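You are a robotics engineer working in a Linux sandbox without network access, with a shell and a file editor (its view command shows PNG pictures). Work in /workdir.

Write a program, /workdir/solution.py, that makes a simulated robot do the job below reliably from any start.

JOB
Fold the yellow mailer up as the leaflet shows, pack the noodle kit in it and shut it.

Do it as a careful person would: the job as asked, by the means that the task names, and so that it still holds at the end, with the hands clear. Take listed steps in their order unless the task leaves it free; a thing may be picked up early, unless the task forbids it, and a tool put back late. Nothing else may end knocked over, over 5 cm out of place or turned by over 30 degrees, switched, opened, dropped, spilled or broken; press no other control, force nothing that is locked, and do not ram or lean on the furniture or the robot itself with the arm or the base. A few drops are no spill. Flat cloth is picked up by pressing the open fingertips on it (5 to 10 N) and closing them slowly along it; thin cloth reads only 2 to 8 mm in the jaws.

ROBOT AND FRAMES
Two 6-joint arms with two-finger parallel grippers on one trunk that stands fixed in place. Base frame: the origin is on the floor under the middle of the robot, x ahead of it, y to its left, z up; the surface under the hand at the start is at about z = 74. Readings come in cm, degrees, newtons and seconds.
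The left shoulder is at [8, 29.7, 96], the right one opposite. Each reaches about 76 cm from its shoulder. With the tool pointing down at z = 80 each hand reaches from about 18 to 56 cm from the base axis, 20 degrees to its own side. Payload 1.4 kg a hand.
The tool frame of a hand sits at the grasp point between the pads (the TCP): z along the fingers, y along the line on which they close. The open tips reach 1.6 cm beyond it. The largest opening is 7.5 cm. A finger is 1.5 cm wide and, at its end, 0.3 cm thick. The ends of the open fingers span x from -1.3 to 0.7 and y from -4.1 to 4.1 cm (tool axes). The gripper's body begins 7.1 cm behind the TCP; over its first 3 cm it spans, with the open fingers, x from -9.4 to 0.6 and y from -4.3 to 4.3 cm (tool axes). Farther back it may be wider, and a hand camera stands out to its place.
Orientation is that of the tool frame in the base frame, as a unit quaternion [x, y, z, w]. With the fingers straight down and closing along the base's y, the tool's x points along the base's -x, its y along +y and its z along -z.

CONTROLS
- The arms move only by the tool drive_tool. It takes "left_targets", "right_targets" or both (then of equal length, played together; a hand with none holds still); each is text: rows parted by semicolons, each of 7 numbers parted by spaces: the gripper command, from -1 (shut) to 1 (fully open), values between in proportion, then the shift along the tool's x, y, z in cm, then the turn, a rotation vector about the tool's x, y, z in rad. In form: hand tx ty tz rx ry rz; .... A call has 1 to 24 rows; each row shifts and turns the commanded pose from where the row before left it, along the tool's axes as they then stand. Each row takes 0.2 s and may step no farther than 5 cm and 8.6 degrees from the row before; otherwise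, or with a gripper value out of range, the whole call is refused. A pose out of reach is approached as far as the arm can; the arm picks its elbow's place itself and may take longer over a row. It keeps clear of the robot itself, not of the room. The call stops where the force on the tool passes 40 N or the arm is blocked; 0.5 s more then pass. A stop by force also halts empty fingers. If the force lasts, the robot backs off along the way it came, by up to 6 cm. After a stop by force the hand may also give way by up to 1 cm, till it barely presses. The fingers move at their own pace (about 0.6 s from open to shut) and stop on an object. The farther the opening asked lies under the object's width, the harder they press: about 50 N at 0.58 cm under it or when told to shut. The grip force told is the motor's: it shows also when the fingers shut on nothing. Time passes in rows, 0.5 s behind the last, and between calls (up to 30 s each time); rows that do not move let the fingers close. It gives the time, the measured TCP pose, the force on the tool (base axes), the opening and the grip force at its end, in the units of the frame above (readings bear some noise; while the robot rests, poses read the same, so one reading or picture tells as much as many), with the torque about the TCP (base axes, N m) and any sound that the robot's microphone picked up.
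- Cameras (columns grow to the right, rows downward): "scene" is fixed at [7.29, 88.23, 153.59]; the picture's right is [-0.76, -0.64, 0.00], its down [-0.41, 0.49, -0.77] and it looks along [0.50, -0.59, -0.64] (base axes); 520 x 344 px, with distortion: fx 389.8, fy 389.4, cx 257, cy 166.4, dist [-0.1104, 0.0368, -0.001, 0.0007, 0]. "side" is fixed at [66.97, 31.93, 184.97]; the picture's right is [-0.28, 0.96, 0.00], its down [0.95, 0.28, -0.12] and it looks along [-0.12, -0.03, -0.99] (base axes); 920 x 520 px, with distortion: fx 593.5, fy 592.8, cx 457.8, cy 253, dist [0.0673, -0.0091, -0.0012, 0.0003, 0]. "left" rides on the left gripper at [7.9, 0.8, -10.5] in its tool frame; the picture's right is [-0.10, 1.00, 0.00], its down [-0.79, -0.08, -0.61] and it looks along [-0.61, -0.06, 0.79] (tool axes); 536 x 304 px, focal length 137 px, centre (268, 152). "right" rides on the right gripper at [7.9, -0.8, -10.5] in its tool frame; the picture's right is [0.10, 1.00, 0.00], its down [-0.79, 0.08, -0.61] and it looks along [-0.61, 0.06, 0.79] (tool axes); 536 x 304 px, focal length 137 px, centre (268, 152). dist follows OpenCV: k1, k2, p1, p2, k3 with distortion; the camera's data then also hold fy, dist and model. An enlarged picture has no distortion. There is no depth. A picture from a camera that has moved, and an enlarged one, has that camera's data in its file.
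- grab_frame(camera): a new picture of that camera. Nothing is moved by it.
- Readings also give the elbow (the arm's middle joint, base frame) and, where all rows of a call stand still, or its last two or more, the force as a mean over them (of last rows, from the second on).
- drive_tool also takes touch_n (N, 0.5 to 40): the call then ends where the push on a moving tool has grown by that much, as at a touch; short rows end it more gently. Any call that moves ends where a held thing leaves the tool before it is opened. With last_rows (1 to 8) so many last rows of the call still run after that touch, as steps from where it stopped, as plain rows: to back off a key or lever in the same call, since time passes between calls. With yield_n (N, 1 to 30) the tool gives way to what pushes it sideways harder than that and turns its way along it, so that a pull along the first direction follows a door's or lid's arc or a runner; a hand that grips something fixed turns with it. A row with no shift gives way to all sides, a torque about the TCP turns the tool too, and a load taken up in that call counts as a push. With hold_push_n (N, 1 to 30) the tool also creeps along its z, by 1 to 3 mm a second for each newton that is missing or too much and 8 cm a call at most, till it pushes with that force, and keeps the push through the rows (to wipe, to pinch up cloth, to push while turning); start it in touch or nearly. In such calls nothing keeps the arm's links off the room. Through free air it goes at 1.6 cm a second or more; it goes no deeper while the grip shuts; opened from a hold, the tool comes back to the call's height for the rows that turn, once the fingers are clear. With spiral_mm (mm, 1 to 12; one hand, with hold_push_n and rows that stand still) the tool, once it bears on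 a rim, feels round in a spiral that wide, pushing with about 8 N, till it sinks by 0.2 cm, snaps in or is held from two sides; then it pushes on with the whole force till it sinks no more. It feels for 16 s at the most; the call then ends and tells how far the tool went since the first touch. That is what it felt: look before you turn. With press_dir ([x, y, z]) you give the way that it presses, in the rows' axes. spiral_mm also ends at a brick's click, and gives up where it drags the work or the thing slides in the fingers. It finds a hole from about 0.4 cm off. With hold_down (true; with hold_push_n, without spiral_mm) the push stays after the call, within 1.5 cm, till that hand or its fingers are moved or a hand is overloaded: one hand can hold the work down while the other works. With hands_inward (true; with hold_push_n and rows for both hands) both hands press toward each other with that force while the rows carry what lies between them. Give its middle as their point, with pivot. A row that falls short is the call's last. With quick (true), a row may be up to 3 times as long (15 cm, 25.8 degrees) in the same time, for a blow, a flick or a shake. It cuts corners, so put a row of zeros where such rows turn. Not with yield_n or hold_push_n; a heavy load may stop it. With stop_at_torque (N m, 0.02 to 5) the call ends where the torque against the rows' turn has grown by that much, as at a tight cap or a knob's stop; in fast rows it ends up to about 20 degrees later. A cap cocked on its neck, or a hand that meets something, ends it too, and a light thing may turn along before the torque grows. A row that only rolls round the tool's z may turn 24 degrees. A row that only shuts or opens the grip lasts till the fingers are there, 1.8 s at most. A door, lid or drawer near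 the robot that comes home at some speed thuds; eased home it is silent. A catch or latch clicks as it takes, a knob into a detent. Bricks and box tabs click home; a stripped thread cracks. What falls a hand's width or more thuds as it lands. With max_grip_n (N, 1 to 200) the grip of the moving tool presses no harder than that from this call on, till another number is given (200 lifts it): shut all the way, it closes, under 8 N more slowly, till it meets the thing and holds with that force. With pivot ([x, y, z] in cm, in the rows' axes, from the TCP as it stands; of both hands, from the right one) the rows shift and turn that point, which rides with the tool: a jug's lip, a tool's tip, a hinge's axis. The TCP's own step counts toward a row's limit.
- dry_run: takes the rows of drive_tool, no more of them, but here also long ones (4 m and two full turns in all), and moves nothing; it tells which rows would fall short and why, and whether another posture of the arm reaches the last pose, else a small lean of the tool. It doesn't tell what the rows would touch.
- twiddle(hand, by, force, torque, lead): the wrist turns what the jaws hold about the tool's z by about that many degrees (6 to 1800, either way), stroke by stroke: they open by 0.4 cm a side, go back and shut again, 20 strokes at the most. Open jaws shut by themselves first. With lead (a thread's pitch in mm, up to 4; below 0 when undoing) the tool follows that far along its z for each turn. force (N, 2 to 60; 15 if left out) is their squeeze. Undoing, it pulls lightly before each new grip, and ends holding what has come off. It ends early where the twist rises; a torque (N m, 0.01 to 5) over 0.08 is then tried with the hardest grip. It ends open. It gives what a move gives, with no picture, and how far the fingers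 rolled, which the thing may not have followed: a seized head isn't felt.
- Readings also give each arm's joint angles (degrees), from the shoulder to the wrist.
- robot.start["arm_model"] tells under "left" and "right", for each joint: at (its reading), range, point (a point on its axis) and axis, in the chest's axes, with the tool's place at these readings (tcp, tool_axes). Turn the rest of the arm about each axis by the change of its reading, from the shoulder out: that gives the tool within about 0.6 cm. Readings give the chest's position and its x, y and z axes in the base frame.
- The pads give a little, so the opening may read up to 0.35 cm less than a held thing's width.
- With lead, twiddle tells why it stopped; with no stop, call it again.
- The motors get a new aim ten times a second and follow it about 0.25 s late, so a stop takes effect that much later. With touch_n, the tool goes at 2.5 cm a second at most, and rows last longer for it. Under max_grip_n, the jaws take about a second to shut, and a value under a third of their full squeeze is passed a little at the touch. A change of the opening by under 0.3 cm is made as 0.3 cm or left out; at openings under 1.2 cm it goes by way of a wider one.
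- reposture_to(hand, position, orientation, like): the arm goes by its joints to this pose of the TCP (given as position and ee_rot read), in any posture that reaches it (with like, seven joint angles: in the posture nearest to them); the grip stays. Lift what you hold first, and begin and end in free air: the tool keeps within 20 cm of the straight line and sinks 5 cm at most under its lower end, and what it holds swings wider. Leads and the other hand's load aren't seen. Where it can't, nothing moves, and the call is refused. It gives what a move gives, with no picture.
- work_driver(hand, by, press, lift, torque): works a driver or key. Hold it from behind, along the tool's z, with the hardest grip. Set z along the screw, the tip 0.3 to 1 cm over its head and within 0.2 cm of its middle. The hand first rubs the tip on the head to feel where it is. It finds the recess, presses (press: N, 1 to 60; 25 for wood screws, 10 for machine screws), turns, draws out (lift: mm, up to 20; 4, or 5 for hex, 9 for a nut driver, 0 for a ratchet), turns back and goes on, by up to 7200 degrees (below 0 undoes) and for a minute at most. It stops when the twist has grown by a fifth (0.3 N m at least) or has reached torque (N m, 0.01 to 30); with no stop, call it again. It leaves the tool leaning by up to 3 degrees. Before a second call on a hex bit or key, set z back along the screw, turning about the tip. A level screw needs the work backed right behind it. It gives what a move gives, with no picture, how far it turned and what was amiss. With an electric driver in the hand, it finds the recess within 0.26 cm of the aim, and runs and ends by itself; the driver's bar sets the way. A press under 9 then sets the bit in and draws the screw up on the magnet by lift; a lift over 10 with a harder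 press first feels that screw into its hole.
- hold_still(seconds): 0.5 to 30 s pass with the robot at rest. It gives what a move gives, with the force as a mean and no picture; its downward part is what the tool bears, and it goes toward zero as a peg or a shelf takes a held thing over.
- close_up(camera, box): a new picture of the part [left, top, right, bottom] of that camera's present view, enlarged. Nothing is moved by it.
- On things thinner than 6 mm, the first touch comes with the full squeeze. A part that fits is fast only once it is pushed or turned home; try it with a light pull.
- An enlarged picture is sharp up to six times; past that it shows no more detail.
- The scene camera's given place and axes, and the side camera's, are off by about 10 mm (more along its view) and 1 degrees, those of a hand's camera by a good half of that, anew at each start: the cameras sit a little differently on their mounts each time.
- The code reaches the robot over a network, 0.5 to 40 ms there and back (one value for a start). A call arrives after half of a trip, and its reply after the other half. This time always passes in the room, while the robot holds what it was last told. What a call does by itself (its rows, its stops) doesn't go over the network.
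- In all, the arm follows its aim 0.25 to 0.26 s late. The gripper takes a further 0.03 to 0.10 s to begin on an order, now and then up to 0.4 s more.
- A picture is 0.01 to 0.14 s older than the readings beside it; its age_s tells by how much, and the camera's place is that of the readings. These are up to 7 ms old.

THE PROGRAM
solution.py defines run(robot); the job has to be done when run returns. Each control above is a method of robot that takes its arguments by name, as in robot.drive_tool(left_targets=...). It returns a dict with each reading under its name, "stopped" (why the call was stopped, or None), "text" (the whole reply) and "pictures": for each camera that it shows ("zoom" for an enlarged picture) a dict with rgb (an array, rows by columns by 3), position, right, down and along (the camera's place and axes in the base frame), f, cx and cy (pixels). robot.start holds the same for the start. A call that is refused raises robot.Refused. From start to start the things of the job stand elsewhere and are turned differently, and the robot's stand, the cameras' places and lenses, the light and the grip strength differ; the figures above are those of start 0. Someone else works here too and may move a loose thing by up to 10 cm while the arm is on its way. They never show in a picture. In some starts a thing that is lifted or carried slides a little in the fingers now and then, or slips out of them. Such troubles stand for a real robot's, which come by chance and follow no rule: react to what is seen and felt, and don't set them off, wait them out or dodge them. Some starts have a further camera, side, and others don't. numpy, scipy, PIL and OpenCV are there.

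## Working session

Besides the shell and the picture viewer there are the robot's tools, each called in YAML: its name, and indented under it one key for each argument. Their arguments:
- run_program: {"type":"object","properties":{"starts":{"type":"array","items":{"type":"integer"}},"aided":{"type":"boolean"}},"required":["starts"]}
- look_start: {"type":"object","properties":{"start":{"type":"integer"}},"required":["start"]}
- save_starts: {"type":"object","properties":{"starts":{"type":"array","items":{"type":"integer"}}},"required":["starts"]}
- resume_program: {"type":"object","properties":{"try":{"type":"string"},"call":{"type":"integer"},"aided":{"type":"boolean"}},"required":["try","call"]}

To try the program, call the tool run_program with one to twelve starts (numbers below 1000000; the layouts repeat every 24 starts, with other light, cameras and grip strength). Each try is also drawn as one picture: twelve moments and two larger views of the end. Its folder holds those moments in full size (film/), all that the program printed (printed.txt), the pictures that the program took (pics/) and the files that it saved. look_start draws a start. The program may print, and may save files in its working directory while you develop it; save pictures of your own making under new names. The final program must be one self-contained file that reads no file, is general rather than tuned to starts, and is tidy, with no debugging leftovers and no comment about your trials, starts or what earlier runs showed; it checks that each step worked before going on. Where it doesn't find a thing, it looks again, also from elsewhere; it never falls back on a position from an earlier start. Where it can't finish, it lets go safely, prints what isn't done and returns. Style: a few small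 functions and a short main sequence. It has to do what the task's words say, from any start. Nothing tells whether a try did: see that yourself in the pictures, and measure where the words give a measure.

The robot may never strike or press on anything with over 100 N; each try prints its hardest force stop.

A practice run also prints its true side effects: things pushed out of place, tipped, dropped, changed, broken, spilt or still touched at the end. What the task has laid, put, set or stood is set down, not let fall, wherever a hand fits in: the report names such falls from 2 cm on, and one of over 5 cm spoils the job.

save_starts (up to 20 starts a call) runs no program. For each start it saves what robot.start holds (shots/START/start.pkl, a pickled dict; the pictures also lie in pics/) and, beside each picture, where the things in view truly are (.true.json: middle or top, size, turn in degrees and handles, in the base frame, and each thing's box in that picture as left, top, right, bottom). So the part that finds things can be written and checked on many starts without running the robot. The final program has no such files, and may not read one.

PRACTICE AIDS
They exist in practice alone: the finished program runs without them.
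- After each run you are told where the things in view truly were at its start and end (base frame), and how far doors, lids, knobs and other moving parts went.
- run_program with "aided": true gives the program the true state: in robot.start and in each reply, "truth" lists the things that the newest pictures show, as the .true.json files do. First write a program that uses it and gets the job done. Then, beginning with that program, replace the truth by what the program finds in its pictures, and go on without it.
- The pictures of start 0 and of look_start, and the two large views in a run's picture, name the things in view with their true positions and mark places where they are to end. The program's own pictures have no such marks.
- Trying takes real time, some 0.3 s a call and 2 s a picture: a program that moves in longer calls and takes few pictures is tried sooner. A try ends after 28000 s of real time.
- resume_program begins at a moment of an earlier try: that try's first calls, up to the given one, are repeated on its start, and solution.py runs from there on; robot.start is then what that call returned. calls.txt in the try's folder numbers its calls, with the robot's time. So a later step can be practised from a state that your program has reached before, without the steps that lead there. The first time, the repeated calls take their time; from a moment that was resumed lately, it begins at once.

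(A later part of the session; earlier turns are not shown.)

```bash
cd /workdir; cat src/motion.py src/frame.py
```

```text
import re
from contextlib import contextmanager, suppress
from functools import partial
from itertools import cycle, islice, product

import cv2
import numpy as np
from scipy.optimize import least_squares, minimize
from scipy.spatial.transform import Rotation

HANDS = ('left', 'right')
UP = np.array([0., 0., 1.])
TABLE_Z = 74.


class Trouble(Exception):
    """A step that could not be done."""


def vec(*values):
    return np.array(values, float)


def unit(v):
    return v / np.linalg.norm(v)


def sin(degrees):
    return np.sin(np.radians(degrees))


def cos(degrees):
    return np.cos(np.radians(degrees))


def wrap(degrees):
    return (degrees + 180) % 360 - 180


def rotation(radians):
    return cv2.Rodrigues(np.asarray(radians, float))[0]


def turn(axis, degrees):
    return rotation(np.radians(degrees) * unit(np.asarray(axis, float)))


def turn_between(first, second):
    """The rotation vector from one orientation to another, in the axes of the first."""
    return Rotation.from_matrix(first.T @ second).as_rotvec()


def other(hand):
    return HANDS[hand == 'left']


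def tool_axes(camera_side, lean=(0, 0, 0)):
    """A tool that points down, then leans so that the wrist goes the way of lean, by its length in degrees."""
    x = unit(vec(camera_side[0], camera_side[1], 0))
    return rotation(np.radians(np.cross(UP, lean))) @ np.stack([x, np.cross(-UP, x), -UP], 1)


# ---- The arm: a pose is (place of the fingertips' end, orientation) ----

SHOULDER = {'left': vec(6, 30, 96), 'right': vec(6, -30, 96)}
UPPER_ARM, FOREARM, ELBOW_BEND, WRIST = 26.4, 25.23, np.radians(13.75), 7.39
WRIST_TO_TIP, TCP_TO_TIP = vec(4.38, 0, 18.25), vec(0, 0, 1.6)
WIDEST = 7.5
JOINT_LOW = np.radians([-140, -88, 33, -88, -88, -118])
JOINT_HIGH = np.radians([140, 118, 175, 88, 88, 118])
JOINT_STIFFNESS = vec(28000, 28000, 28000, 2200, 1800, 1000)


def forward(hand, q):
    """The pose at these joint angles, and how the fingertips move with each joint."""
    swing = rotation(q[0] * UP)
    shoulder = SHOULDER[hand] + 2 * swing[:, 0]
    elbow = shoulder + UPPER_ARM * swing @ vec(np.sin(q[1]), 0, np.cos(q[1]))
    fore = q[1] + q[2] - ELBOW_BEND
    pitch_joint = elbow + FOREARM * swing @ vec(np.sin(fore), 0, np.cos(fore))
    pitched = swing @ rotation([0, q[1:4].sum(), 0])
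    wrist = pitch_joint + WRIST * pitched[:, 2]
    axes = pitched @ rotation([q[4], 0, 0]) @ rotation([0, 0, q[5]])
    tip = wrist + axes @ WRIST_TO_TIP
    points = np.array([SHOULDER[hand], shoulder, elbow, pitch_joint, wrist, wrist])
    hinges = np.array([UP] + 3 * [swing[:, 1]] + [pitched[:, 0], axes[:, 2]])
    return (tip, axes), np.cross(hinges, tip - points)


def joints(hand, pose):
    """The joint angles of a pose; beyond the arm's length the elbow comes out below its range."""
    wrist = pose[0] - pose[1] @ WRIST_TO_TIP - SHOULDER[hand]
    swing = np.arctan2(wrist[1], wrist[0])
    axes = rotation(-swing * UP) @ pose[1]
    pitch = np.arctan2(axes[0, 2], axes[2, 2]) % (2 * np.pi)
    out = np.hypot(*wrist[:2]) - 2 - WRIST * np.sin(pitch)
    up = wrist[2] - WRIST * np.cos(pitch)
    bend = np.arccos(np.clip((out ** 2 + up ** 2 - UPPER_ARM ** 2 - FOREARM ** 2) / (2 * UPPER_ARM * FOREARM), -1, 1))
    lift = np.arctan2(out, up) - np.arctan2(FOREARM * np.sin(bend), UPPER_ARM + FOREARM * np.cos(bend))
    elbow = bend + ELBOW_BEND
    return vec(swing, lift, elbow, pitch - lift - elbow,
               np.arcsin(np.clip(-axes[1, 2], -1, 1)), np.arctan2(axes[1, 0], axes[1, 1]))


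REST_RATES = {hand: forward(hand, joints(hand, (SHOULDER[hand] + (24, 0, -6), tool_axes((-1, 0)))))[1] for hand in HANDS}


def slack(hand, pose):
    """Degrees by which the pose keeps off the nearest joint limit."""
    q = joints(hand, pose)
    return np.degrees(min((q - JOINT_LOW).min(), (JOINT_HIGH - q).min()))


def nearest_reach(hand, pose):
    """The pose itself or, where a joint would pass its limit, one that turns the tool as little as keeps the fingertips there."""
    if slack(hand, pose) > 3:
        return pose

    def misses(q):
        tip, axes = forward(hand, q)[0]
        return np.r_[tip - pose[0], 2 * turn_between(axes, pose[1])]

    start = np.clip(joints(hand, pose), JOINT_LOW + .06, JOINT_HIGH - .06)
    return forward(hand, least_squares(misses, start, bounds=(JOINT_LOW + .05, JOINT_HIGH - .05)).x)[0]


def corrected(hand, pose, errors):
    """Where a pose that the motors tell truly lies. The errors are six of the joints and a shift of the fingertips."""
    tip, axes = forward(hand, joints(hand, pose) + errors[:6])[0]
    return tip + errors[6:9] - errors[:6] @ REST_RATES[hand], axes


def for_motors(hand, pose, errors):
    """The pose to ask of the motors."""
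    tip = pose[0] - errors[6:9] + errors[:6] @ REST_RATES[hand]
    q = joints(hand, (tip, pose[1]))
    reached, axes = forward(hand, q - errors[:6])[0]
    return nearest_reach(hand, (reached + tip - forward(hand, q)[0][0], axes))


def loaded(hand, pose, force):
    """The aim with which the soft arm stands at a pose while it exerts a force there."""
    q = joints(hand, pose)
    return forward(hand, q + forward(hand, q)[1] @ force / JOINT_STIFFNESS)[0]


def lifted(pose, height):
    return pose[0] + height * UP, pose[1]


def backed(pose, depth):
    return pose[0] - depth * pose[1][:, 2], pose[1]


def swung(pose, point, axis, degrees):
    spin = turn(axis, degrees)
    return point + spin @ (pose[0] - point), spin @ pose[1]


def relative(pose, base):
    return (pose[0] - base[0]) @ base[1], base[1].T @ pose[1]


def combined(base, pose):
    return base[0] + base[1] @ pose[0], base[1] @ pose[1]


def blend(first, second, share):
    return (first[0] + share * (second[0] - first[0]),
            first[1] @ rotation(share * turn_between(first[1], second[1])))


def row_text(first, second):
    grip = np.clip(2 * second[2] / WIDEST - 1, -1, 1)
    shift = first[1].T @ (second[0] - second[1] @ TCP_TO_TIP - first[0]) + TCP_TO_TIP
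    return ' '.join('%.5f' % v for v in (grip, *shift, *turn_between(first[1], second[1])))


def in_rows(starts, paths, step):
    """Cuts the hands' paths into rows of (fingertips, orientation, opening), leg by leg together."""
    rows = {hand: [starts[hand]] for hand in paths}
    for leg in range(max(map(len, paths.values()))):
        ends = {hand: (rows[hand][-1], (*path[min(leg, len(path) - 1)], rows[hand][-1][2])) for hand, path in paths.items()}
        count = int(np.ceil(max(max(np.linalg.norm(b[0] - a[0]) / step, 1, abs(b[2] - a[2]) / step,
                                    np.linalg.norm(turn_between(a[1], b[1])) / .11) for a, b in ends.values())))
        for hand, (a, b) in ends.items():
            rows[hand] += [(*nearest_reach(hand, blend(a, b, share)), a[2] + share * (b[2] - a[2]))
                           for share in np.arange(1, count + 1) / count]
    return rows


class Arms:
    """Both arms, driven to true poses once their errors are known."""

    def __init__(self, robot):
        self.robot, self.reply, self.clicks = robot, robot.start, 0
        self.errors = {name: np.zeros(15) for name in (*HANDS, 'scene')}
        self.command = {hand: self.reading(hand) for hand in HANDS}
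        self.gap = {hand: WIDEST if self.width(hand) > 4 else 0. for hand in HANDS}

    def call(self, control, **arguments):
        try:
            reply = getattr(self.robot, control)(**arguments)
        except self.robot.Refused as refusal:
            raise Trouble(f'the robot refused: {refusal}') from refusal
        self.clicks += sum(line.count('click') for line in reply['text'].splitlines() if 'heard' in line)
        if 'left_position' in reply:
            self.reply = reply
        return reply

    def reading(self, hand):
        axes = Rotation.from_quat(self.reply[hand + '_ee_rot']).as_matrix()
        return self.reply[hand + '_position'] + axes @ TCP_TO_TIP, axes

    def pose(self, hand):
        return corrected(hand, self.reading(hand), self.errors[hand])

    def aim(self, hand):
        return corrected(hand, self.command[hand], self.errors[hand])

    def lag(self, hand):
        """How far the fingertips are kept from their aim."""
        return self.aim(hand)[0] - self.pose(hand)[0]

    def force(self, hand):
        return vec(*self.reply[hand + '_ft_force'])

    def width(self, hand):
        return self.reply[hand + '_gripper_width']

    def wait(self, seconds):
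        self.call('hold_still', seconds=seconds)

    def move(self, hand, poses, step=3., **options):
        self.move_both({hand: poses}, step, **options)

    def push(self, hand, poses, step, **options):
        """Moves from pose to pose against no more than card's spring."""
        for pose in poses:
            self.move(hand, [pose], step, **options)
            if VERBOSE: angles(self, 'push', hands=[hand], cam=hand)  #dev
            if np.linalg.norm(self.lag(hand)) > 2.2:
                angles(self, 'CAUGHT', hands=HANDS, cam=hand)  #dev
                raise Trouble('a hand got caught')

    def follow(self, hand, poses, step, **options):
        """Pushes so, but aims beyond each pose by as much as the soft arm trailed at the one before."""
        for pose in poses:
            self.push(hand, [(pose[0] + np.clip(self.lag(hand), -1.3, 1.3), *pose[1:])], step, **options)

    def lower(self, hand, pose):
        """Goes to a pose slowly. Tells whether it got there before it touched something."""
        with suppress(Trouble):
            self.move(hand, [pose], step=.5, touch_n=12)
            return True
        return False

    def move_both(self, paths, step=3., **options):
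        """Drives each hand through its poses; a third entry of a pose is the jaws' opening."""
        if any(pose[0][2] < TABLE_Z + 2 and slack(hand, pose) < -4 for hand, path in paths.items() for pose in path):
            raise Trouble('a place on the table is out of reach')
        self.drive({hand: [(*for_motors(hand, pose, self.errors[hand]), *pose[2:]) for pose in path]
                    for hand, path in paths.items()}, step, options)

    def drive(self, paths, step, options):
        rows = in_rows({hand: (*self.command[hand], self.gap[hand]) for hand in paths}, paths, step)
        total = min(map(len, rows.values())) - 1
        for first in range(0, total, 24):
            last = min(total, first + 24)
            targets = {hand + '_targets': ';'.join(row_text(*rows[hand][k:k + 2]) for k in range(first, last)) for hand in paths}
            reply = self.call('drive_tool', **targets, **options)
            self.command.update({hand: rows[hand][last][:2] for hand in paths})
            self.gap.update({hand: rows[hand][last][2] for hand in paths})
            if reply['stopped']:
                wanted, self.command = self.command, {hand: self.reading(hand) for hand in HANDS}
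                if 'left the tool' not in reply['stopped']:
                    raise Trouble('a hand met something: ' + reply['stopped'])
                row = first + int(re.search(r'row (\d+)', reply['stopped']).group(1))
                return self.drive({hand: rows[hand][row:] if hand in paths else [wanted[hand]] for hand in HANDS}, step, options)
            short = re.search(r'out of reach.*?row (\d+).*?short by ([\d.]+) cm', reply['text'])
            if short:
                for hand in paths:
                    self.command_afresh(hand)
                if float(short[2]) > 2:
                    raise Trouble('a place is out of reach')
                rest = {hand: rows[hand][first + int(short[1]) + 1:] for hand in paths}
                return self.drive(rest, step, options) if all(rest.values()) else None

    def command_afresh(self, hand):
        """Makes the command known again after a call that ended elsewhere than it was told."""
        self.command[hand] = self.reading(hand)
        with suppress(Trouble):
            self.call('reposture_to', hand=hand, position=list(self.reply[hand + '_position']),
                      orientation=list(self.reply[hand + '_ee_rot']))

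    def route(self, hand, pose, height):
        """Poses that lead up to a height, across by the joints, and down to a pose."""
        ends = [nearest_reach(hand, (vec(*tip[:2], max(tip[2], TABLE_Z + height)), axes)) for tip, axes in (self.aim(hand), pose[:2])]
        first, last = (joints(hand, end) for end in ends)
        across = [forward(hand, first + share * (last - first))[0] for share in np.linspace(0, 1, 7)]
        return [(vec(*tip[:2], max(tip[2], TABLE_Z + height)), axes) for tip, axes in across] + [pose]

    def travel(self, poses, height=10.):
        self.move_both({hand: self.route(hand, pose, height) for hand, pose in poses.items()}, step=4.)

    def feel_down(self, poses):
        """Lowers hands from about a centimetre above a surface until they touch it. Gives the poses of touch."""
        self.move_both({hand: [pose] for hand, pose in poses.items()}, step=1.5)
        free = {hand: self.force(hand) for hand in poses}
        touch = {}
        for depth in np.arange(.3, 3.1, .3):
            self.move_both({hand: [lifted(pose, -depth)] for hand, pose in poses.items() if hand not in touch})
            for hand in set(poses) - set(touch):
                if (self.force(hand) - free[hand])[2] > 3.5:
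                    touch[hand] = (vec(*poses[hand][0][:2], self.pose(hand)[0][2]), poses[hand][1])
            if len(touch) == len(poses):
                return touch
        raise Trouble('there was nothing to touch under the hand')


class Frame:
    """Where a thing lies on the table. The mailer's x runs along its base and its y toward the lid."""

    def __init__(self, x, y, yaw):
        self.place, self.yaw, self.axes = vec(x, y, TABLE_Z), yaw, turn(UP, yaw)
        self.x, self.y = self.axes[:, 0], self.axes[:, 1]

    def at(self, x, y, z=0.):
        return self.place + self.axes @ vec(x, y, z)

    def local(self, point):
        return (point - self.place) @ self.axes

    def carry(self, faces):
        return [face @ self.axes.T + self.place for face in faces]

    def toward(self, goal, share):
        return Frame(*(self.place + share * (goal.place - self.place))[:2], self.yaw + share * wrap(goal.yaw - self.yaw))
```

```bash
cd /workdir; cat src/vision.py src/looks.py
```

```text
# ---- What the things look like ----

def both_sides(outline):
    return outline + [(-x, y) for x, y in outline[::-1]]


def both_ends(outline):
    return outline + [(x, -y) for x, y in outline[::-1]]


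def blank_panels():
    """Each panel of the flat blank as (the panel that it hangs on, a point of its crease, its way out, its outline)."""
    panels = {
        'base': (None, (0, 6.6), (0, -1), both_sides([(10.59, -6.6), (10.59, 6.6)])),
        'front': ('base', (0, -6.6), (0, -1), both_sides([(.4, -11.85), (.9, -12.3), (1.05, -12.82), (10.34, -12.82), (10.34, -6.6)])),
        'back': ('base', (0, 6.6), (0, 1), both_sides([(10.34, 6.6), (10.34, 12.82)])),
        'lid': ('back', (0, 12.82), (0, 1), both_sides([(9.76, 12.82), (9.76, 25.77)])),
        'tuck': ('lid', (0, 25.77), (0, 1), both_sides([(9.3, 25.77), (9.3, 29.3), (8.7, 30.7), (7.3, 31.32)]))}
    ear = [(10.34, 6.84), (16.1, 6.84), (16.45, 7.17), (16.45, 11.1), (14.04, 12.39), (10.34, 12.68)]
    wing = [(9.76, 13), (10.4, 13.1), (11.4, 13.6), (12.88, 15), (14.04, 16.65), (15.06, 18.47), (15.06, 23.32), (9.76, 25.25)]
    for hand, side in SIDE.items():
        for name, parent, outline in [
                ('front ear', 'front', [(x, -y) for x, y in ear]), ('back ear', 'back', ear), ('wing', 'lid', wing),
                ('side', 'base', both_ends([(10.59, 6.7), (16.77, 6.7)])),
                ('rim', hand + ' side', both_ends([(16.77, 6.42), (17.26, 6.42)])),
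                ('liner', hand + ' rim', both_ends([(17.26, 6.42), (23.2, 6.1)]))]:
            outline = [(side * x, y) for x, y in outline]
            panels[f'{hand} {name}'] = parent, outline[0], (side, 0), outline
    return panels


def rim_points(corners):
    """Points about a centimetre apart round a polygon; its corners are among them."""
    return np.concatenate([np.linspace(a, b, int(np.linalg.norm(b - a)) + 1, endpoint=False)
                           for a, b in zip(corners, np.roll(corners, -1, 0))])


SIDE = {'left': -1, 'right': 1}
PANELS = blank_panels()
RIMS = {name: rim_points(np.array([(x, y, 0.) for x, y in panel[3]])) for name, panel in PANELS.items()}


def mailer_faces(folds):
    """The mailer's panels in its own frame, with the creases folded by the given degrees.
    While the back crease is only a little bent, the lid lies flat and the base stands off the table."""
    folds = {**folds, 'base': folds['back'] if 0 < folds.get('back', 0) < 25 else 0}
    placed = {None: (np.eye(3), .1 * UP)}
    for name, (parent, (x, y), (dx, dy), _) in PANELS.items():
        axes, shift = placed[parent]
        folded = axes @ turn((dy, -dx, 0), folds.get(name, 0))
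        placed[name] = folded, shift + (axes - folded) @ vec(x, y, 0)
    return [RIMS[name] @ placed[name][0].T + placed[name][1] for name in PANELS]


KIT_LENGTH, KIT_WIDTH, KIT_HEIGHT, KIT_STRIPE = 17., 5.6, 3.8, .25


def kit_faces():
    """The red of the kit's top and long sides and the pale stripe on its top, each running anticlockwise as seen from outside."""
    x, y, z = KIT_LENGTH / 2, KIT_WIDTH / 2, KIT_HEIGHT
    near, low = KIT_STRIPE * KIT_WIDTH - y, KIT_STRIPE * KIT_HEIGHT
    return [rim_points(np.array(corners)) for corners in (
        [(-x, near, z), (x, near, z), (x, y, z), (-x, y, z)],
        [(-x, -y, low), (x, -y, low), (x, -y, z), (-x, -y, z)], [(x, y, low), (-x, y, low), (-x, y, z), (x, y, z)],
        [(-x, -y, z), (x, -y, z), (x, near, z), (-x, near, z)])]


class View:
    """A picture with its camera."""

    def __init__(self, name, picture, reading, errors):
        self.name, self.picture, self.reading = name, picture, reading
        self.correct(errors)
        self.rgb = cv2.GaussianBlur(picture['rgb'].astype(np.float32), (0, 0), .7)
        red, green, blue = np.moveaxis(self.rgb + 2, 2, 0)
        self.yellow = (green > 1.7 * blue) & (red < 1.8 * green) & (green > 25)
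        printed = ((red > 1.6 * green) & (green < 1.7 * blue) & (red > 35)).astype(np.uint8)
        printed = cv2.morphologyEx(printed, cv2.MORPH_CLOSE, np.ones((3, 3)))
        self.red = np.zeros(printed.shape, np.uint8)
        for patch in cv2.findContours(printed, cv2.RETR_EXTERNAL, cv2.CHAIN_APPROX_SIMPLE)[0]:
            cv2.fillConvexPoly(self.red, cv2.convexHull(patch), 1)
        self.red = self.red > 0
        light, slope = blue / np.percentile(blue, 85), np.hypot(*np.gradient(np.log(red + green + 16)))
        self.plain = (light > .3) | self.yellow | self.red
        pale = np.clip(2.5 * light - .8, 0, 1) * ~(self.yellow | self.red)
        lettered = cv2.blur(pale * np.clip(slope / .04, 0, 1), (3, 3))
        proof = {'yellow': 1.6 * self.yellow - .6 * self.plain, 'red': self.red - .6 * (pale + self.yellow), 'stripe': 2 * lettered - .5}
        self.proof = {colour: image.astype(np.float32) for colour, image in proof.items()}
        inner = cv2.erode(self.yellow.astype(np.uint8), np.ones((3, 3))) > 0
        grain = np.median(slope[inner]) if inner.any() else 1
        self.relief = inner * (np.clip((slope - grain) / (grain + .025), 0, 1) - .25)

    def correct(self, errors):
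        """Puts the camera where it truly is; the last six errors are those of its mount."""
        place, axes = vec(*self.picture['position']), np.stack([self.picture[key] for key in ('right', 'down', 'along')], 1)
        if self.name in HANDS:
            tip, tool = corrected(self.name, self.reading, errors)
            spin = tool @ self.reading[1].T
            place, axes = tip + spin @ (place - self.reading[0]), spin @ axes
        self.place, self.axes = place + axes @ errors[9:12], axes @ rotation(errors[12:])

    def pixels(self, points):
        picture = self.picture
        local = (points - self.place) @ self.axes
        x, y = np.moveaxis(np.clip(local[..., :2] / np.maximum(local[..., 2:], .5), -9, 9), -1, 0)
        k1, k2, p1, p2, _ = picture.get('dist', np.zeros(5))
        square = np.minimum(x * x + y * y, 2)
        scale = 1 + k1 * square + k2 * square ** 2
        x, y = x * scale + 2 * p1 * x * y + p2 * (square + 2 * x * x), y * scale + 2 * p2 * x * y + p1 * (square + 2 * y * y)
        return np.stack([picture['cx'] - .5 + picture['f'] * x, picture['cy'] - .5 + picture.get('fy', picture['f']) * y], -1)

    def sample(self, image, pixels):
        """An image's values at pixels given as a table; 0 outside the picture."""
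        return cv2.remap(image.astype(np.float32), pixels.astype(np.float32), None, cv2.INTER_LINEAR)

    def drawn(self, faces, colour):
        """The pixels that the faces cover; the kit's show from outside only."""
        mask = np.zeros(self.yellow.shape, np.uint8)
        for face in faces:
            corners = np.round(16 * self.pixels(face)).astype(np.int32)
            if colour == 'yellow' or cv2.contourArea(corners, oriented=True) < 0:
                cv2.fillPoly(mask, [corners], 1, shift=4)
        return mask

    def inner_edges(self, faces):
        """How well the rims of the faces that are in sight fall on changes of shade within the yellow."""
        rims = np.zeros(self.yellow.shape, np.uint8)
        for face in sorted(faces, key=lambda face: -np.linalg.norm(face.mean(0) - self.place)):
            corners = [np.round(16 * self.pixels(face)).astype(np.int32)]
            cv2.fillPoly(rims, corners, 0, shift=4)
            cv2.polylines(rims, corners, True, 1, 2, shift=4)
        return self.relief[rims > 0].sum()

    def outline(self, faces, colour, reach):
        """Looks for the colour's edge across the faces' silhouette. Gives the numbers of the points that have one,
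        their normals and where it lies, and how many points should have one."""
        rims = [self.pixels(face) for face in faces]
        points = np.concatenate(rims)
        along = np.concatenate([np.roll(rim, -1, 0) - np.roll(rim, 1, 0) for rim in rims])
        normals = along[:, ::-1] * (1, -1) / (np.linalg.norm(along, axis=1, keepdims=True) + 1e-9)
        across = lambda offsets: points[:, None] + normals[:, None] * offsets[:, None]
        covered = self.sample(self.drawn(faces, colour), across(vec(-3.5, -2, 2, 3.5))).reshape(-1, 2, 2).mean(2)
        normals *= np.sign(covered[:, :1] - covered[:, 1:])
        silhouette = np.abs(covered[:, 0] - covered[:, 1]) > .9
        offsets = np.arange(-reach - 2, reach + 2.1, .5)
        tint = self.rgb @ {'yellow': vec(0, 1, -1), 'red': vec(1, -1.3, 0)}[colour]
        proof, tint = (self.sample(image, across(offsets)) for image in (self.proof[colour], tint))
        drop = np.clip(tint[:, 3:-5] - tint[:, 5:-3], 0, None) * (proof[:, :-8] > .4) * (proof[:, 8:] < -.3)
        offsets = offsets[4:-4]
        peak = offsets[np.argmax(drop / (1 + (offsets / reach) ** 2), 1)]
        weight = drop ** 2 * (np.abs(offsets - peak[:, None]) < 1.6)
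        found = np.flatnonzero(silhouette & (weight.sum(1) > 0))
        shift = weight[found] @ offsets / weight[found].sum(1)
        in_sight = self.sample(self.plain, across(np.arange(-3., 4))).min(1) > .5
        return found, normals[found], points[found] + shift[:, None] * normals[found], (silhouette & in_sight).sum()


def fit(views, colour, arrange, guess, spread, reaches=(14, 9, 5, 3, 3)):
    """Finds the values with which the silhouettes of the faces that arrange gives lie on the colour's edges.
    Gives the values and the share of the silhouettes that agrees."""
    guess = values = vec(*guess)
    for reach in reaches:
        faces = arrange(values)
        edges = [view.outline(faces, colour, reach) for view in views]

        def misses(trial):
            points = np.concatenate(arrange(trial))
            return np.concatenate([((view.pixels(points[found]) - spots) * normals).sum(1)
                                   for view, (found, normals, spots, _) in zip(views, edges)])

        def costs(trial):
            miss, scale = misses(trial), reach / 4
            return np.r_[np.sign(miss) * scale * np.sqrt(np.log1p((miss / scale) ** 2)), (trial - guess) / spread]

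        values = least_squares(costs, values, x_scale=spread, max_nfev=6).x
    return values, (np.abs(misses(values)) < 1.8).sum() / max(30, sum(edge[3] for edge in edges))


def search(views, colour, faces, xs, ys, yaws):
    """The best of a grid of frames for the faces, by how much of them falls on their colour."""
    points = np.concatenate([face.mean(0) + share * (face[start::2 * len(faces) // 4 + 1] - face.mean(0)) for face in faces
                             for start, share in ((0, .9), (4, .5))])
    places = np.array([(x, y, TABLE_Z) for x in xs for y in ys])
    scores = [sum(view.sample(view.proof[colour], view.pixels(places[:, None] + points @ turn(UP, yaw).T)).mean(1)
                  for view in views) for yaw in yaws]
    yaw, place = np.unravel_index(np.argmax(scores), np.shape(scores))
    return Frame(*places[place, :2], yaws[yaw])


def cover(views, colour, faces):
    """Grows with each pixel of their colour that the faces cover and falls with each of another."""
    return sum(cv2.sumElems(view.proof[colour] * view.drawn(faces, colour))[0] for view in views)


def climb(score, guess, steps):
    """The values near a guess that score best."""
    values = vec(*guess)
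    for size in (1, .5, .2):
        simplex = np.vstack([values, values + size * np.diag(steps)])
        values = minimize(lambda v: -score(v), values, method='Nelder-Mead', options=dict(initial_simplex=simplex, xatol=.03, fatol=3)).x
    return values


ARM_SPREAD = np.r_[np.radians([1, 1, 1, 4, 2, 2]), .3, .3, .3, .8, .5, .9, np.radians([.5, .5, .5])]
SCENE_SPREAD = np.r_[1, 1, 2, np.radians([1, 1, 1])]


def fit_errors(views, frame):
    """Finds the errors of both arms and their cameras and of the scene camera from views of the flat blank.
    Gives them, the blank's frame and the share of its silhouettes that agrees."""
    flat = mailer_faces({})

    def errors(values):
        return {'left': values[3:18], 'right': values[18:33], 'scene': np.r_[np.zeros(9), values[33:]]}

    def arrange(values):
        for view in views:
            view.correct(errors(values)[view.name])
        return Frame(*values[:3]).carry(flat)

    spread = np.r_[9, 9, 20, ARM_SPREAD, ARM_SPREAD, SCENE_SPREAD] / 6
    values, share = fit(views, 'yellow', arrange, np.r_[frame.place[:2], frame.yaw, np.zeros(36)], spread, (25, 18, 12, 8, 5, 4))
    return errors(values), Frame(*values[:3]), share


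# ---- Looking ----

OVER_LID = 27.
SWINGS = 0, 30, 15


def toward_shoulder(hand, point):
    return unit((SHOULDER[hand] - point) * (1, 1, 0))


def leaning(hand, poses_at, least=0):
    """The poses at the least lean of the tool with which the hand reaches all of them, or comes nearest to it."""
    return poses_at(max(range(least, 61, 5), key=lambda lean: min(16, *(slack(hand, pose) for pose in poses_at(lean)))))


def take_view(arms, camera):
    picture = arms.call('grab_frame', camera=camera)['pictures'][camera]
    return View(camera, picture, arms.reading(camera) if camera in HANDS else None, arms.errors[camera])


def stand_by(arms, hands=HANDS, swing=0):
    """Takes hands aside, to where their cameras look in on the work."""
    def pose(side):
        out = vec(-sin(swing), -side * cos(swing), 0)
        return vec(45, 0, TABLE_Z + 19) + 23 * out, tool_axes(turn(UP, -20 * side) @ out, 40 * out), WIDEST

    poses = {hand: pose(SIDE[hand]) for hand in hands if np.linalg.norm(arms.aim(hand)[0] - pose(SIDE[hand])[0]) > .5}
    if poses:
        arms.travel(poses, OVER_LID)


def survey_poses(hand, target, count=12):
    """Poses from which a hand's camera sees a place, as unlike in their joints as can be."""
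    dice, side, poses = np.random.default_rng(0), -SIDE[hand], []
    for x, y, z, roll, lean, way in dice.uniform((30, -10, 10, 0, 0, 0), (47, 24, 16, 360, 62, 360), (4000, 6)):
        tip, axes = vec(x, side * y, TABLE_Z + z), tool_axes((cos(roll), sin(roll)), lean * vec(cos(way), sin(way), 0))
        camera, gaze, wrist = tip + axes @ (7.9, 0, -12.1), axes @ (-.61, 0, .79), tip - axes @ WRIST_TO_TIP
        if (camera[2] > TABLE_Z + 14 and gaze[2] < -.35 and gaze @ unit(target - camera) > .6 and wrist[0] > 24
                and side * wrist[1] > -8 and slack(hand, (tip, axes)) > 8):
            poses.append((tip, axes))
    angles, chosen = np.array([joints(hand, pose) for pose in poses]), [0]
    while len(chosen) < count:
        chosen.append(np.linalg.norm(angles[:, None] - angles[chosen], axis=2).min(1).argmax())
    return [poses[k] for k in sorted(chosen, key=lambda k: angles[k, 5])]


def search_mailer(views, folds):
    return search(views, 'yellow', mailer_faces(folds), np.arange(26, 67, 2.5), np.arange(-25, 51, 2.5), range(0, 360, 10))


def calibrate(arms):
    """Looks at the flat blank from many poses, which tells the errors of the arms and cameras. Gives the blank's frame."""
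    for swing in SWINGS:
        stand_by(arms, swing=swing)
        views = [take_view(arms, camera) for camera in ('scene', *HANDS)]
        frame = search_mailer(views, {})
        for hand in HANDS:
            arms.travel({other(hand): (vec(25, 42 * SIDE[hand], TABLE_Z + 18), tool_axes((-1, 0)))}, 14)
            for pose in survey_poses(hand, frame.at(0, 6)):
                arms.travel({hand: pose}, 13)
                views.append(take_view(arms, hand))
        errors, frame, share = fit_errors(views, search_mailer(views, {}))
        note('calibrated', share, *[np.r_[np.degrees(errors[h][:6]), errors[h][6:12]].round(1) for h in HANDS])  #dev
        if share > .75:
            arms.errors = errors
            return frame
    raise Trouble('the flat mailer was not found')


class Mailer:
    """Where the mailer lies and how far its creases are folded."""

    def __init__(self, arms, frame):
        self.arms, self.frame, self.folds = arms, frame, {}

    def look(self, expected=None, hands=HANDS):
        """Finds the mailer anew; expected tells of the creases that have been worked on since the last look."""
        for swing in SWINGS:
            stand_by(self.arms, hands, swing)
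            views = [take_view(self.arms, camera) for camera in ('scene', *hands)]
            if (self.match(views, self.frame, expected or {})
                    or self.match(views, search_mailer(views, {**self.folds, **(expected or {})}), expected or {})):
                return self.frame
        raise Trouble('the mailer is not to be made out')

    def match(self, views, frame, expected):
        folds = {**self.folds, **expected}

        def faces(place, changes):
            return Frame(*place).carry(mailer_faces({**folds, **changes}))

        def likeness(name, angle):
            shape = faces(place, {name: angle})
            return (cover(views, 'yellow', shape) + 2 * sum(view.inner_edges(shape) for view in views)
                    - 5 * min(30, abs(angle - expected[name])))

        place = *frame.place[:2], frame.yaw
        for _ in range(2):
            for name in expected:
                folds[name] = max(range(-30, 116, 5), key=lambda angle: likeness(name, angle))
            place = climb(lambda trial: cover(views, 'yellow', faces(trial, {})), place, (1.5, 1.5, 6))
        values, share = fit(views, 'yellow', lambda v: Frame(*v[:3]).carry(mailer_faces(dict(zip(folds, v[3:])))),
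                            (*place, *folds.values()), (1, 1, 3) + (2,) * len(folds), (7, 4, 3))
        compare(self.arms, values, folds, share);keep(self, views, expected)  #dev
        if share > .7:
            self.frame, self.folds = Frame(*values[:3]), dict(zip(folds, values[3:]))
        return share > .7


def match_kit(views, guess, steps, least=.35):
    """The kit's pose, if the views show the least share of its red top near a guess.
    The guess is shifted, pitched and turned by about the given steps."""
    def pose(values):
        return combined(guess, (values[:3], rotation(np.radians((0, *values[3:])))))

    def faces(values, half):
        place, axes = combined(pose(values), (np.zeros(3), turn(UP, half)))
        return [face @ axes.T + place for face in kit_faces()]

    def likeness(values, half):
        *red, stripe = faces(values, half)
        return cover(views, 'red', red) + cover(views, 'stripe', [stripe])

    fits = [(climb(partial(likeness, half=half), np.zeros(5), steps), half) for half in (0, 180)]
    values, half = max(fits, key=lambda found: likeness(*found))
    top = faces(values, half)[:1]
    area = sum((view.drawn(top, 'red') & view.plain).sum() for view in views)
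    compare_kit(pose(values), values, cover(views, 'red', top), area, abs(likeness(*fits[0]) - likeness(*fits[1])))  #dev
    return pose(values) if cover(views, 'red', top) > 100 + least * area else None


def look_at_kit(arms, spot):
    """Looks at a place from two sides with the right hand."""
    views = []
    for swing, height in (40, OVER_LID), (-40, 12):
        side = turn(UP, swing) @ toward_shoulder('right', spot)
        poses_at = lambda lean: [backed((spot + 2 * UP, tool_axes(side, 12 * side + lean * toward_shoulder('right', spot))), 16)]
        arms.travel({'right': leaning('right', poses_at)[0]}, height)
        views.append(take_view(arms, 'right'))
    return views


def spot_kit(views, middle, span):
    """The kit's frame, if the views show it lying within a span of a place."""
    near = search(views, 'red', kit_faces()[:1], *(at + np.arange(-span, span, 1.5) for at in middle[:2]), range(0, 180, 12))
    kit = match_kit(views, (near.at(0, KIT_STRIPE * KIT_WIDTH / 2), near.axes), (2, 2, 0, 0, 10))
    return kit and Frame(*kit[0][:2], np.degrees(np.arctan2(kit[1][1, 0], kit[1][0, 0])))


def find_kit(arms, spot):
    """Finds the kit from close by: near the place where it should be, or else anywhere on the table."""
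    for place in (spot, vec(45, -25, TABLE_Z), vec(65, -22, TABLE_Z), vec(38, -5, TABLE_Z)):
        views = look_at_kit(arms, place)
        kit = spot_kit(views, place, 15) or spot_kit(views + [take_view(arms, 'scene'), take_view(arms, 'left')], (52, -10), 33)
        for _ in range(3):
            if kit is None:
                break
            if np.linalg.norm(kit.place - place) < 6:
                return kit
            place = kit.place
            kit = spot_kit(look_at_kit(arms, place), place, 15)
    raise Trouble('the noodle kit was not found')
```

```bash
cd /workdir; cat src/dev.py exp.py tools/logs.sh tools/ed.py; cat /tmp/t7.py
```

```text
np.set_printoptions(precision=2,suppress=True,linewidth=200)
import pickle
_LOG=open('log.txt','w')
def note(*a):
    _LOG.write(' '.join(('%.2f'%x if isinstance(x,float) else str(x)) for x in a)+'\n');_LOG.flush()
VERBOSE=False;TRUTH={};NCALL=[0];QUIET=False
NAMES={'front wall':'front','back wall':'back','tuck flap':'tuck','lid wing':'wing','outer wall':'side','wall top':'rim','inner wall':'liner'}
def myname(n):
    n=n.replace('yellow mailer ','')
    for a,b in NAMES.items(): n=n.replace(a,b)
    return n
def ab(n): return ''.join(w[0].upper() for w in n.split()[:-1])+n.split()[-1][:2]
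_call=Arms.call
def _dcall(self,control,**k):
    r=_call(self,control,**k);NCALL[0]+=1
    for t in r.get('truth',[]) or []: TRUTH[myname(t['name'])]=dict(t,at=NCALL[0])
    extra=[l for l in r['text'].split('\n') if not l.startswith(('stops so','stopped in','time','left_','right_','chest','left joints','right joints'))]
    if control in('grab_frame','close_up') and 'heard' in r['text']: note('  !heard in picture',r['text'])
    if control not in('grab_frame','close_up') and (extra or r['stopped']): note('  !#%d'%NCALL[0],r['stopped'] or '',*extra)
    for h in HANDS:
        if control=='drive_tool' and h+'_targets' in k:
            q=np.array(r[h+'_joint angles']);mine=np.degrees(joints(h,self.reading(h)))
            if abs(q[3]-mine[2])>6 or q[3]<30 or VERBOSE=='q': note('  !posture #%d'%NCALL[0],h,q,mine.round())
    return r
QOFF=0
Arms.call=_dcall
def true_frame():
    m=TRUTH['yellow mailer'];return Frame(m['centre'][0],m['centre'][1],m['yaw'])
LAST={};SIDECAM=[True]
def angles(arms,tag='',cam='side',hands=(),full=False):
    if QUIET or 'truth' not in arms.robot.start: return note(f'#{NCALL[0]} {tag}',*['%s w%.2f'%(h[0],arms.width(h)) for h in hands])
    if cam=='side' and SIDECAM[0]:
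        try: r=arms.call('grab_frame',camera=cam)
        except Trouble: SIDECAM[0]=False
    if cam!='side' or not SIDECAM[0]: r=arms.call('grab_frame',camera='scene' if cam=='side' else cam)
    m=TRUTH['yellow mailer']
    now={ab(myname(t['name'])):t['now'] for t in r['truth'] if 'now' in t}
    M=(*m['centre'][:2],m['yaw'],m['tilt']);txt=''
    if 'M' not in LAST or np.abs(np.subtract(M,LAST['M'])).max()>.25 or full: txt='M(%.1f %.1f %d %d) '%M;LAST['M']=M
    for k in sorted(now):
        if abs(now[k]-LAST.get(k,0))>1.5 or (full and abs(now[k])>1.5): txt+=f'{k}={now[k]:.0f} ';LAST[k]=now[k]
    note(f'#{NCALL[0]} {tag}:',txt,*[state(arms,h) for h in hands])
    return true_frame()
def state(arms,h):
    f=true_frame();p=arms.pose(h)[0];s=lambda v,n=1:'('+' '.join('%.*f'%(n,x) for x in v)+')'
    return '| %s%s lag%s F%s'%(h[0],s(f.local(p)),s(arms.lag(h)@f.axes),s(f.axes.T@arms.force(h),0))+(' w%.2f'%arms.width(h) if arms.width(h)>.01 else '')
def compare(arms,v,folds,share):
    est=dict(zip(folds,v[3:]))
    if 'yellow mailer' not in TRUTH: return note(f'#{NCALL[0]} LOOK %.2f (%.1f %.1f %.0f)'%(share,*v[:3]),*['%s=%.0f'%(ab(n),a) for n,a in est.items()])
    f=true_frame();m=TRUTH['yellow mailer'];old=lambda t:'?' if t['at']<NCALL[0]-3 else ''
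    note(f'#{NCALL[0]} LOOK %.2f (%.1f %.1f %.0f) err(%.1f %.1f %.1f)%s'%(share,*v[:3],*(v[:2]-f.place[:2]),wrap(v[2]-f.yaw),old(m)),
         *['%s=%.0f/%.0f%s'%(ab(n),est.get(n,0),t['now'],old(t)) for n,t in sorted(TRUTH.items()) if 'now' in t and (abs(est.get(n,0)-t['now'])>4 or abs(t['now']-LAST.get('L'+n,0))>3)])
    for n,t in TRUTH.items():
        if 'now' in t: LAST['L'+n]=t['now']
CHEAT=False
def keep(m,views,expected):
    if 'yellow mailer' in TRUTH:
        f=true_frame();pickle.dump(dict(views=[(v.name,v.picture,v.reading) for v in views],errors=m.arms.errors,frame=(*m.frame.place[:2],m.frame.yaw),folds=m.folds,expected=expected,
            true=(*f.place[:2],f.yaw),now={n:(t['now'],NCALL[0]-t['at']) for n,t in TRUTH.items() if 'now' in t}),open(f'look{NCALL[0]}.pkl','wb'))
def compare_kit(pose,v,score,area,margin):
    k=TRUTH.get('noodle kit');c=pose[0]+1.9*pose[1][:,2];yaw=np.degrees(np.arctan2(pose[1][1,0],pose[1][0,0]))
    note(f'#{NCALL[0]} KIT',c.round(1),round(yaw),'fit',v.round(1),'score %d/%d'%(score,area),*(['err',(c-k['centre']).round(1),round(wrap(2*(yaw-k['yaw']))/2),'tilt',k.get('tilt')] if k else []))
_move=Arms.move_both
def _dmove(self,paths,*a,**k):
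    for h,p in paths.items():
        s=[slack(h,x) if x[0][2]<TABLE_Z+25 else 99 for x in p];i=int(np.argmin(s))
        if s[i]<1: note('  !slack #%d'%NCALL[0],h,'%d/%d'%(i,len(p)),round(s[i]),np.degrees(joints(h,p[i])).round(),p[i][0].round())
    return _move(self,paths,*a,**k)
Arms.move_both=_dmove
def sync(arms):
    for h in HANDS: arms.command_afresh(h)
def peek(arms,cam,point,half=24):
    p=arms.call('grab_frame',camera=cam)['pictures'][cam];d=point-vec(*p['position'])
    u=p['cx']+p['f']*(d@p['right'])/(d@p['along']);v=p['cy']+p['f']*(d@p['down'])/(d@p['along'])
    return arms.call('close_up',camera=cam,box=[int(u-half*1.5),int(v-half),int(u+half*1.5),int(v+half)])
def true_kit(arms,cam='right'):
    if 'truth' not in arms.robot.start: return
    _=arms.call('grab_frame',camera=cam);m=TRUTH['noodle kit'];k=Frame(m['centre'][0],m['centre'][1],m['yaw'])
    note('kit',m['centre'],m['yaw'],m.get('tilt'),'seen' if m['at']==NCALL[0] else 'STALE','local',true_frame().local(k.place),wrap(2*(k.yaw-true_frame().yaw))/2);return k
def checkpoint(mailer,tag):
    """Saves what a resumed run needs."""
    a=mailer.arms;note(f'== {tag} @{NCALL[0]} t={a.reply["time"]:.0f}')
    pickle.dump((a.errors,a.command,a.gap,(*mailer.frame.place[:2],mailer.frame.yaw),mailer.folds),open(f'cp{NCALL[0]}.pkl','wb'))
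def restore(robot,table):
    import base64
    after,b64=table[min(table,key=lambda t:abs(t-robot.start['time']))]
    errors,command,gap,f,folds=pickle.loads(base64.b64decode(b64))
    arms=Arms(robot);arms.errors,arms.command,arms.gap=errors,command,gap;m=Mailer(arms,Frame(*f));m.folds=folds;return m,after
TAGS=['calibrated','aside','raise','back','front','right ears','left ears','left up','right up','left side','right side','pack','wings','right wing','left wing','tuck','shut']
ST={'i':0,'from':0,'depth':0};_attempt,_calibrate,_run=attempt,calibrate,run
class Enough(Exception): pass
def calibrate(arms):
    if not RESUME: return _calibrate(arms)
    m,after=restore(arms.robot,RESUME);arms.errors,arms.command,arms.gap=m.arms.errors,m.arms.command,m.arms.gap
    ST['folds']=m.folds;ST['from']=TAGS.index({'place':'aside'}.get(after,after));return m.frame
def resumed(m):
    m.folds=ST.get('folds',{});ST['m']=m
    if not RESUME: checkpoint(m,'calibrated')
    if 'experiment' in globals(): experiment(m);raise Enough
    return m
def attempt(arms,what,step,done,tries=5):
    if ST['depth']: return _attempt(arms,what,step,done,tries)
    ST['i']+=1
    if ST['i']<=ST['from']: return
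    ST['depth']=1;_attempt(arms,what,step,done,TRIES or tries);ST['depth']=0
    checkpoint(ST['m'],TAGS[ST['i']])
    if TAGS[ST['i']]==UNTIL: raise Enough
def run(robot):
    try: _run(robot)
    except Enough: pass
    except Exception:
        import traceback;note(traceback.format_exc())
TRIES=4
#!/bin/bash
# usage: logs.sh run [grep pattern]
cd /workdir; for D in runs/$1_*; do echo "### $D"; grep -E "${2:-.}" $D/log.txt | cut -c1-${W:-200}; grep -v '^$' $D/printed.txt | tail -3; done
def sub(path,a,b):
    path='/workdir/src/'+path+'.py' if '.' not in path else path
    s=open(path).read();assert s.count(a)==1,(path,s.count(a),a);open(path,'w').write(s.replace(a,b))
def between(path,a,b,new):
    path='/workdir/src/'+path+'.py' if '.' not in path else path
    s=open(path).read();i=s.index(a);j=s.index(b,i) if b else len(s);open(path,'w').write(s[:i]+new+s[j:])
import re,glob,sys
for d in sorted(sum([glob.glob(f'/workdir/runs/{r}_*') for r in sys.argv[1:]],[])):
    L=open(d+'/log.txt').read().split('\n');st={}
    for i,l in enumerate(L):
        for k,v in re.findall(r'([LR](?:li|ri))=(-?\d+)(?![/\d])',l): st[k]=int(v)
        if ' shut:' in l and ' shut:' not in L[i+1]:
            h='L' if '| l(' in l else 'R';ws=[];out='FAIL'
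            for m in L[i+1:i+30]:
                if 'click' in m: out='click'
                if ' down ' in m: ws.append(m.split(' w')[-1][1:])
                if 'LOOK' in m: break
            print(d[14:].ljust(12),h,st.get(h+'ri'),st.get(h+'li'),l.split('|')[1][2:].ljust(52),out,' '.join(ws[:7]),len(ws))
```

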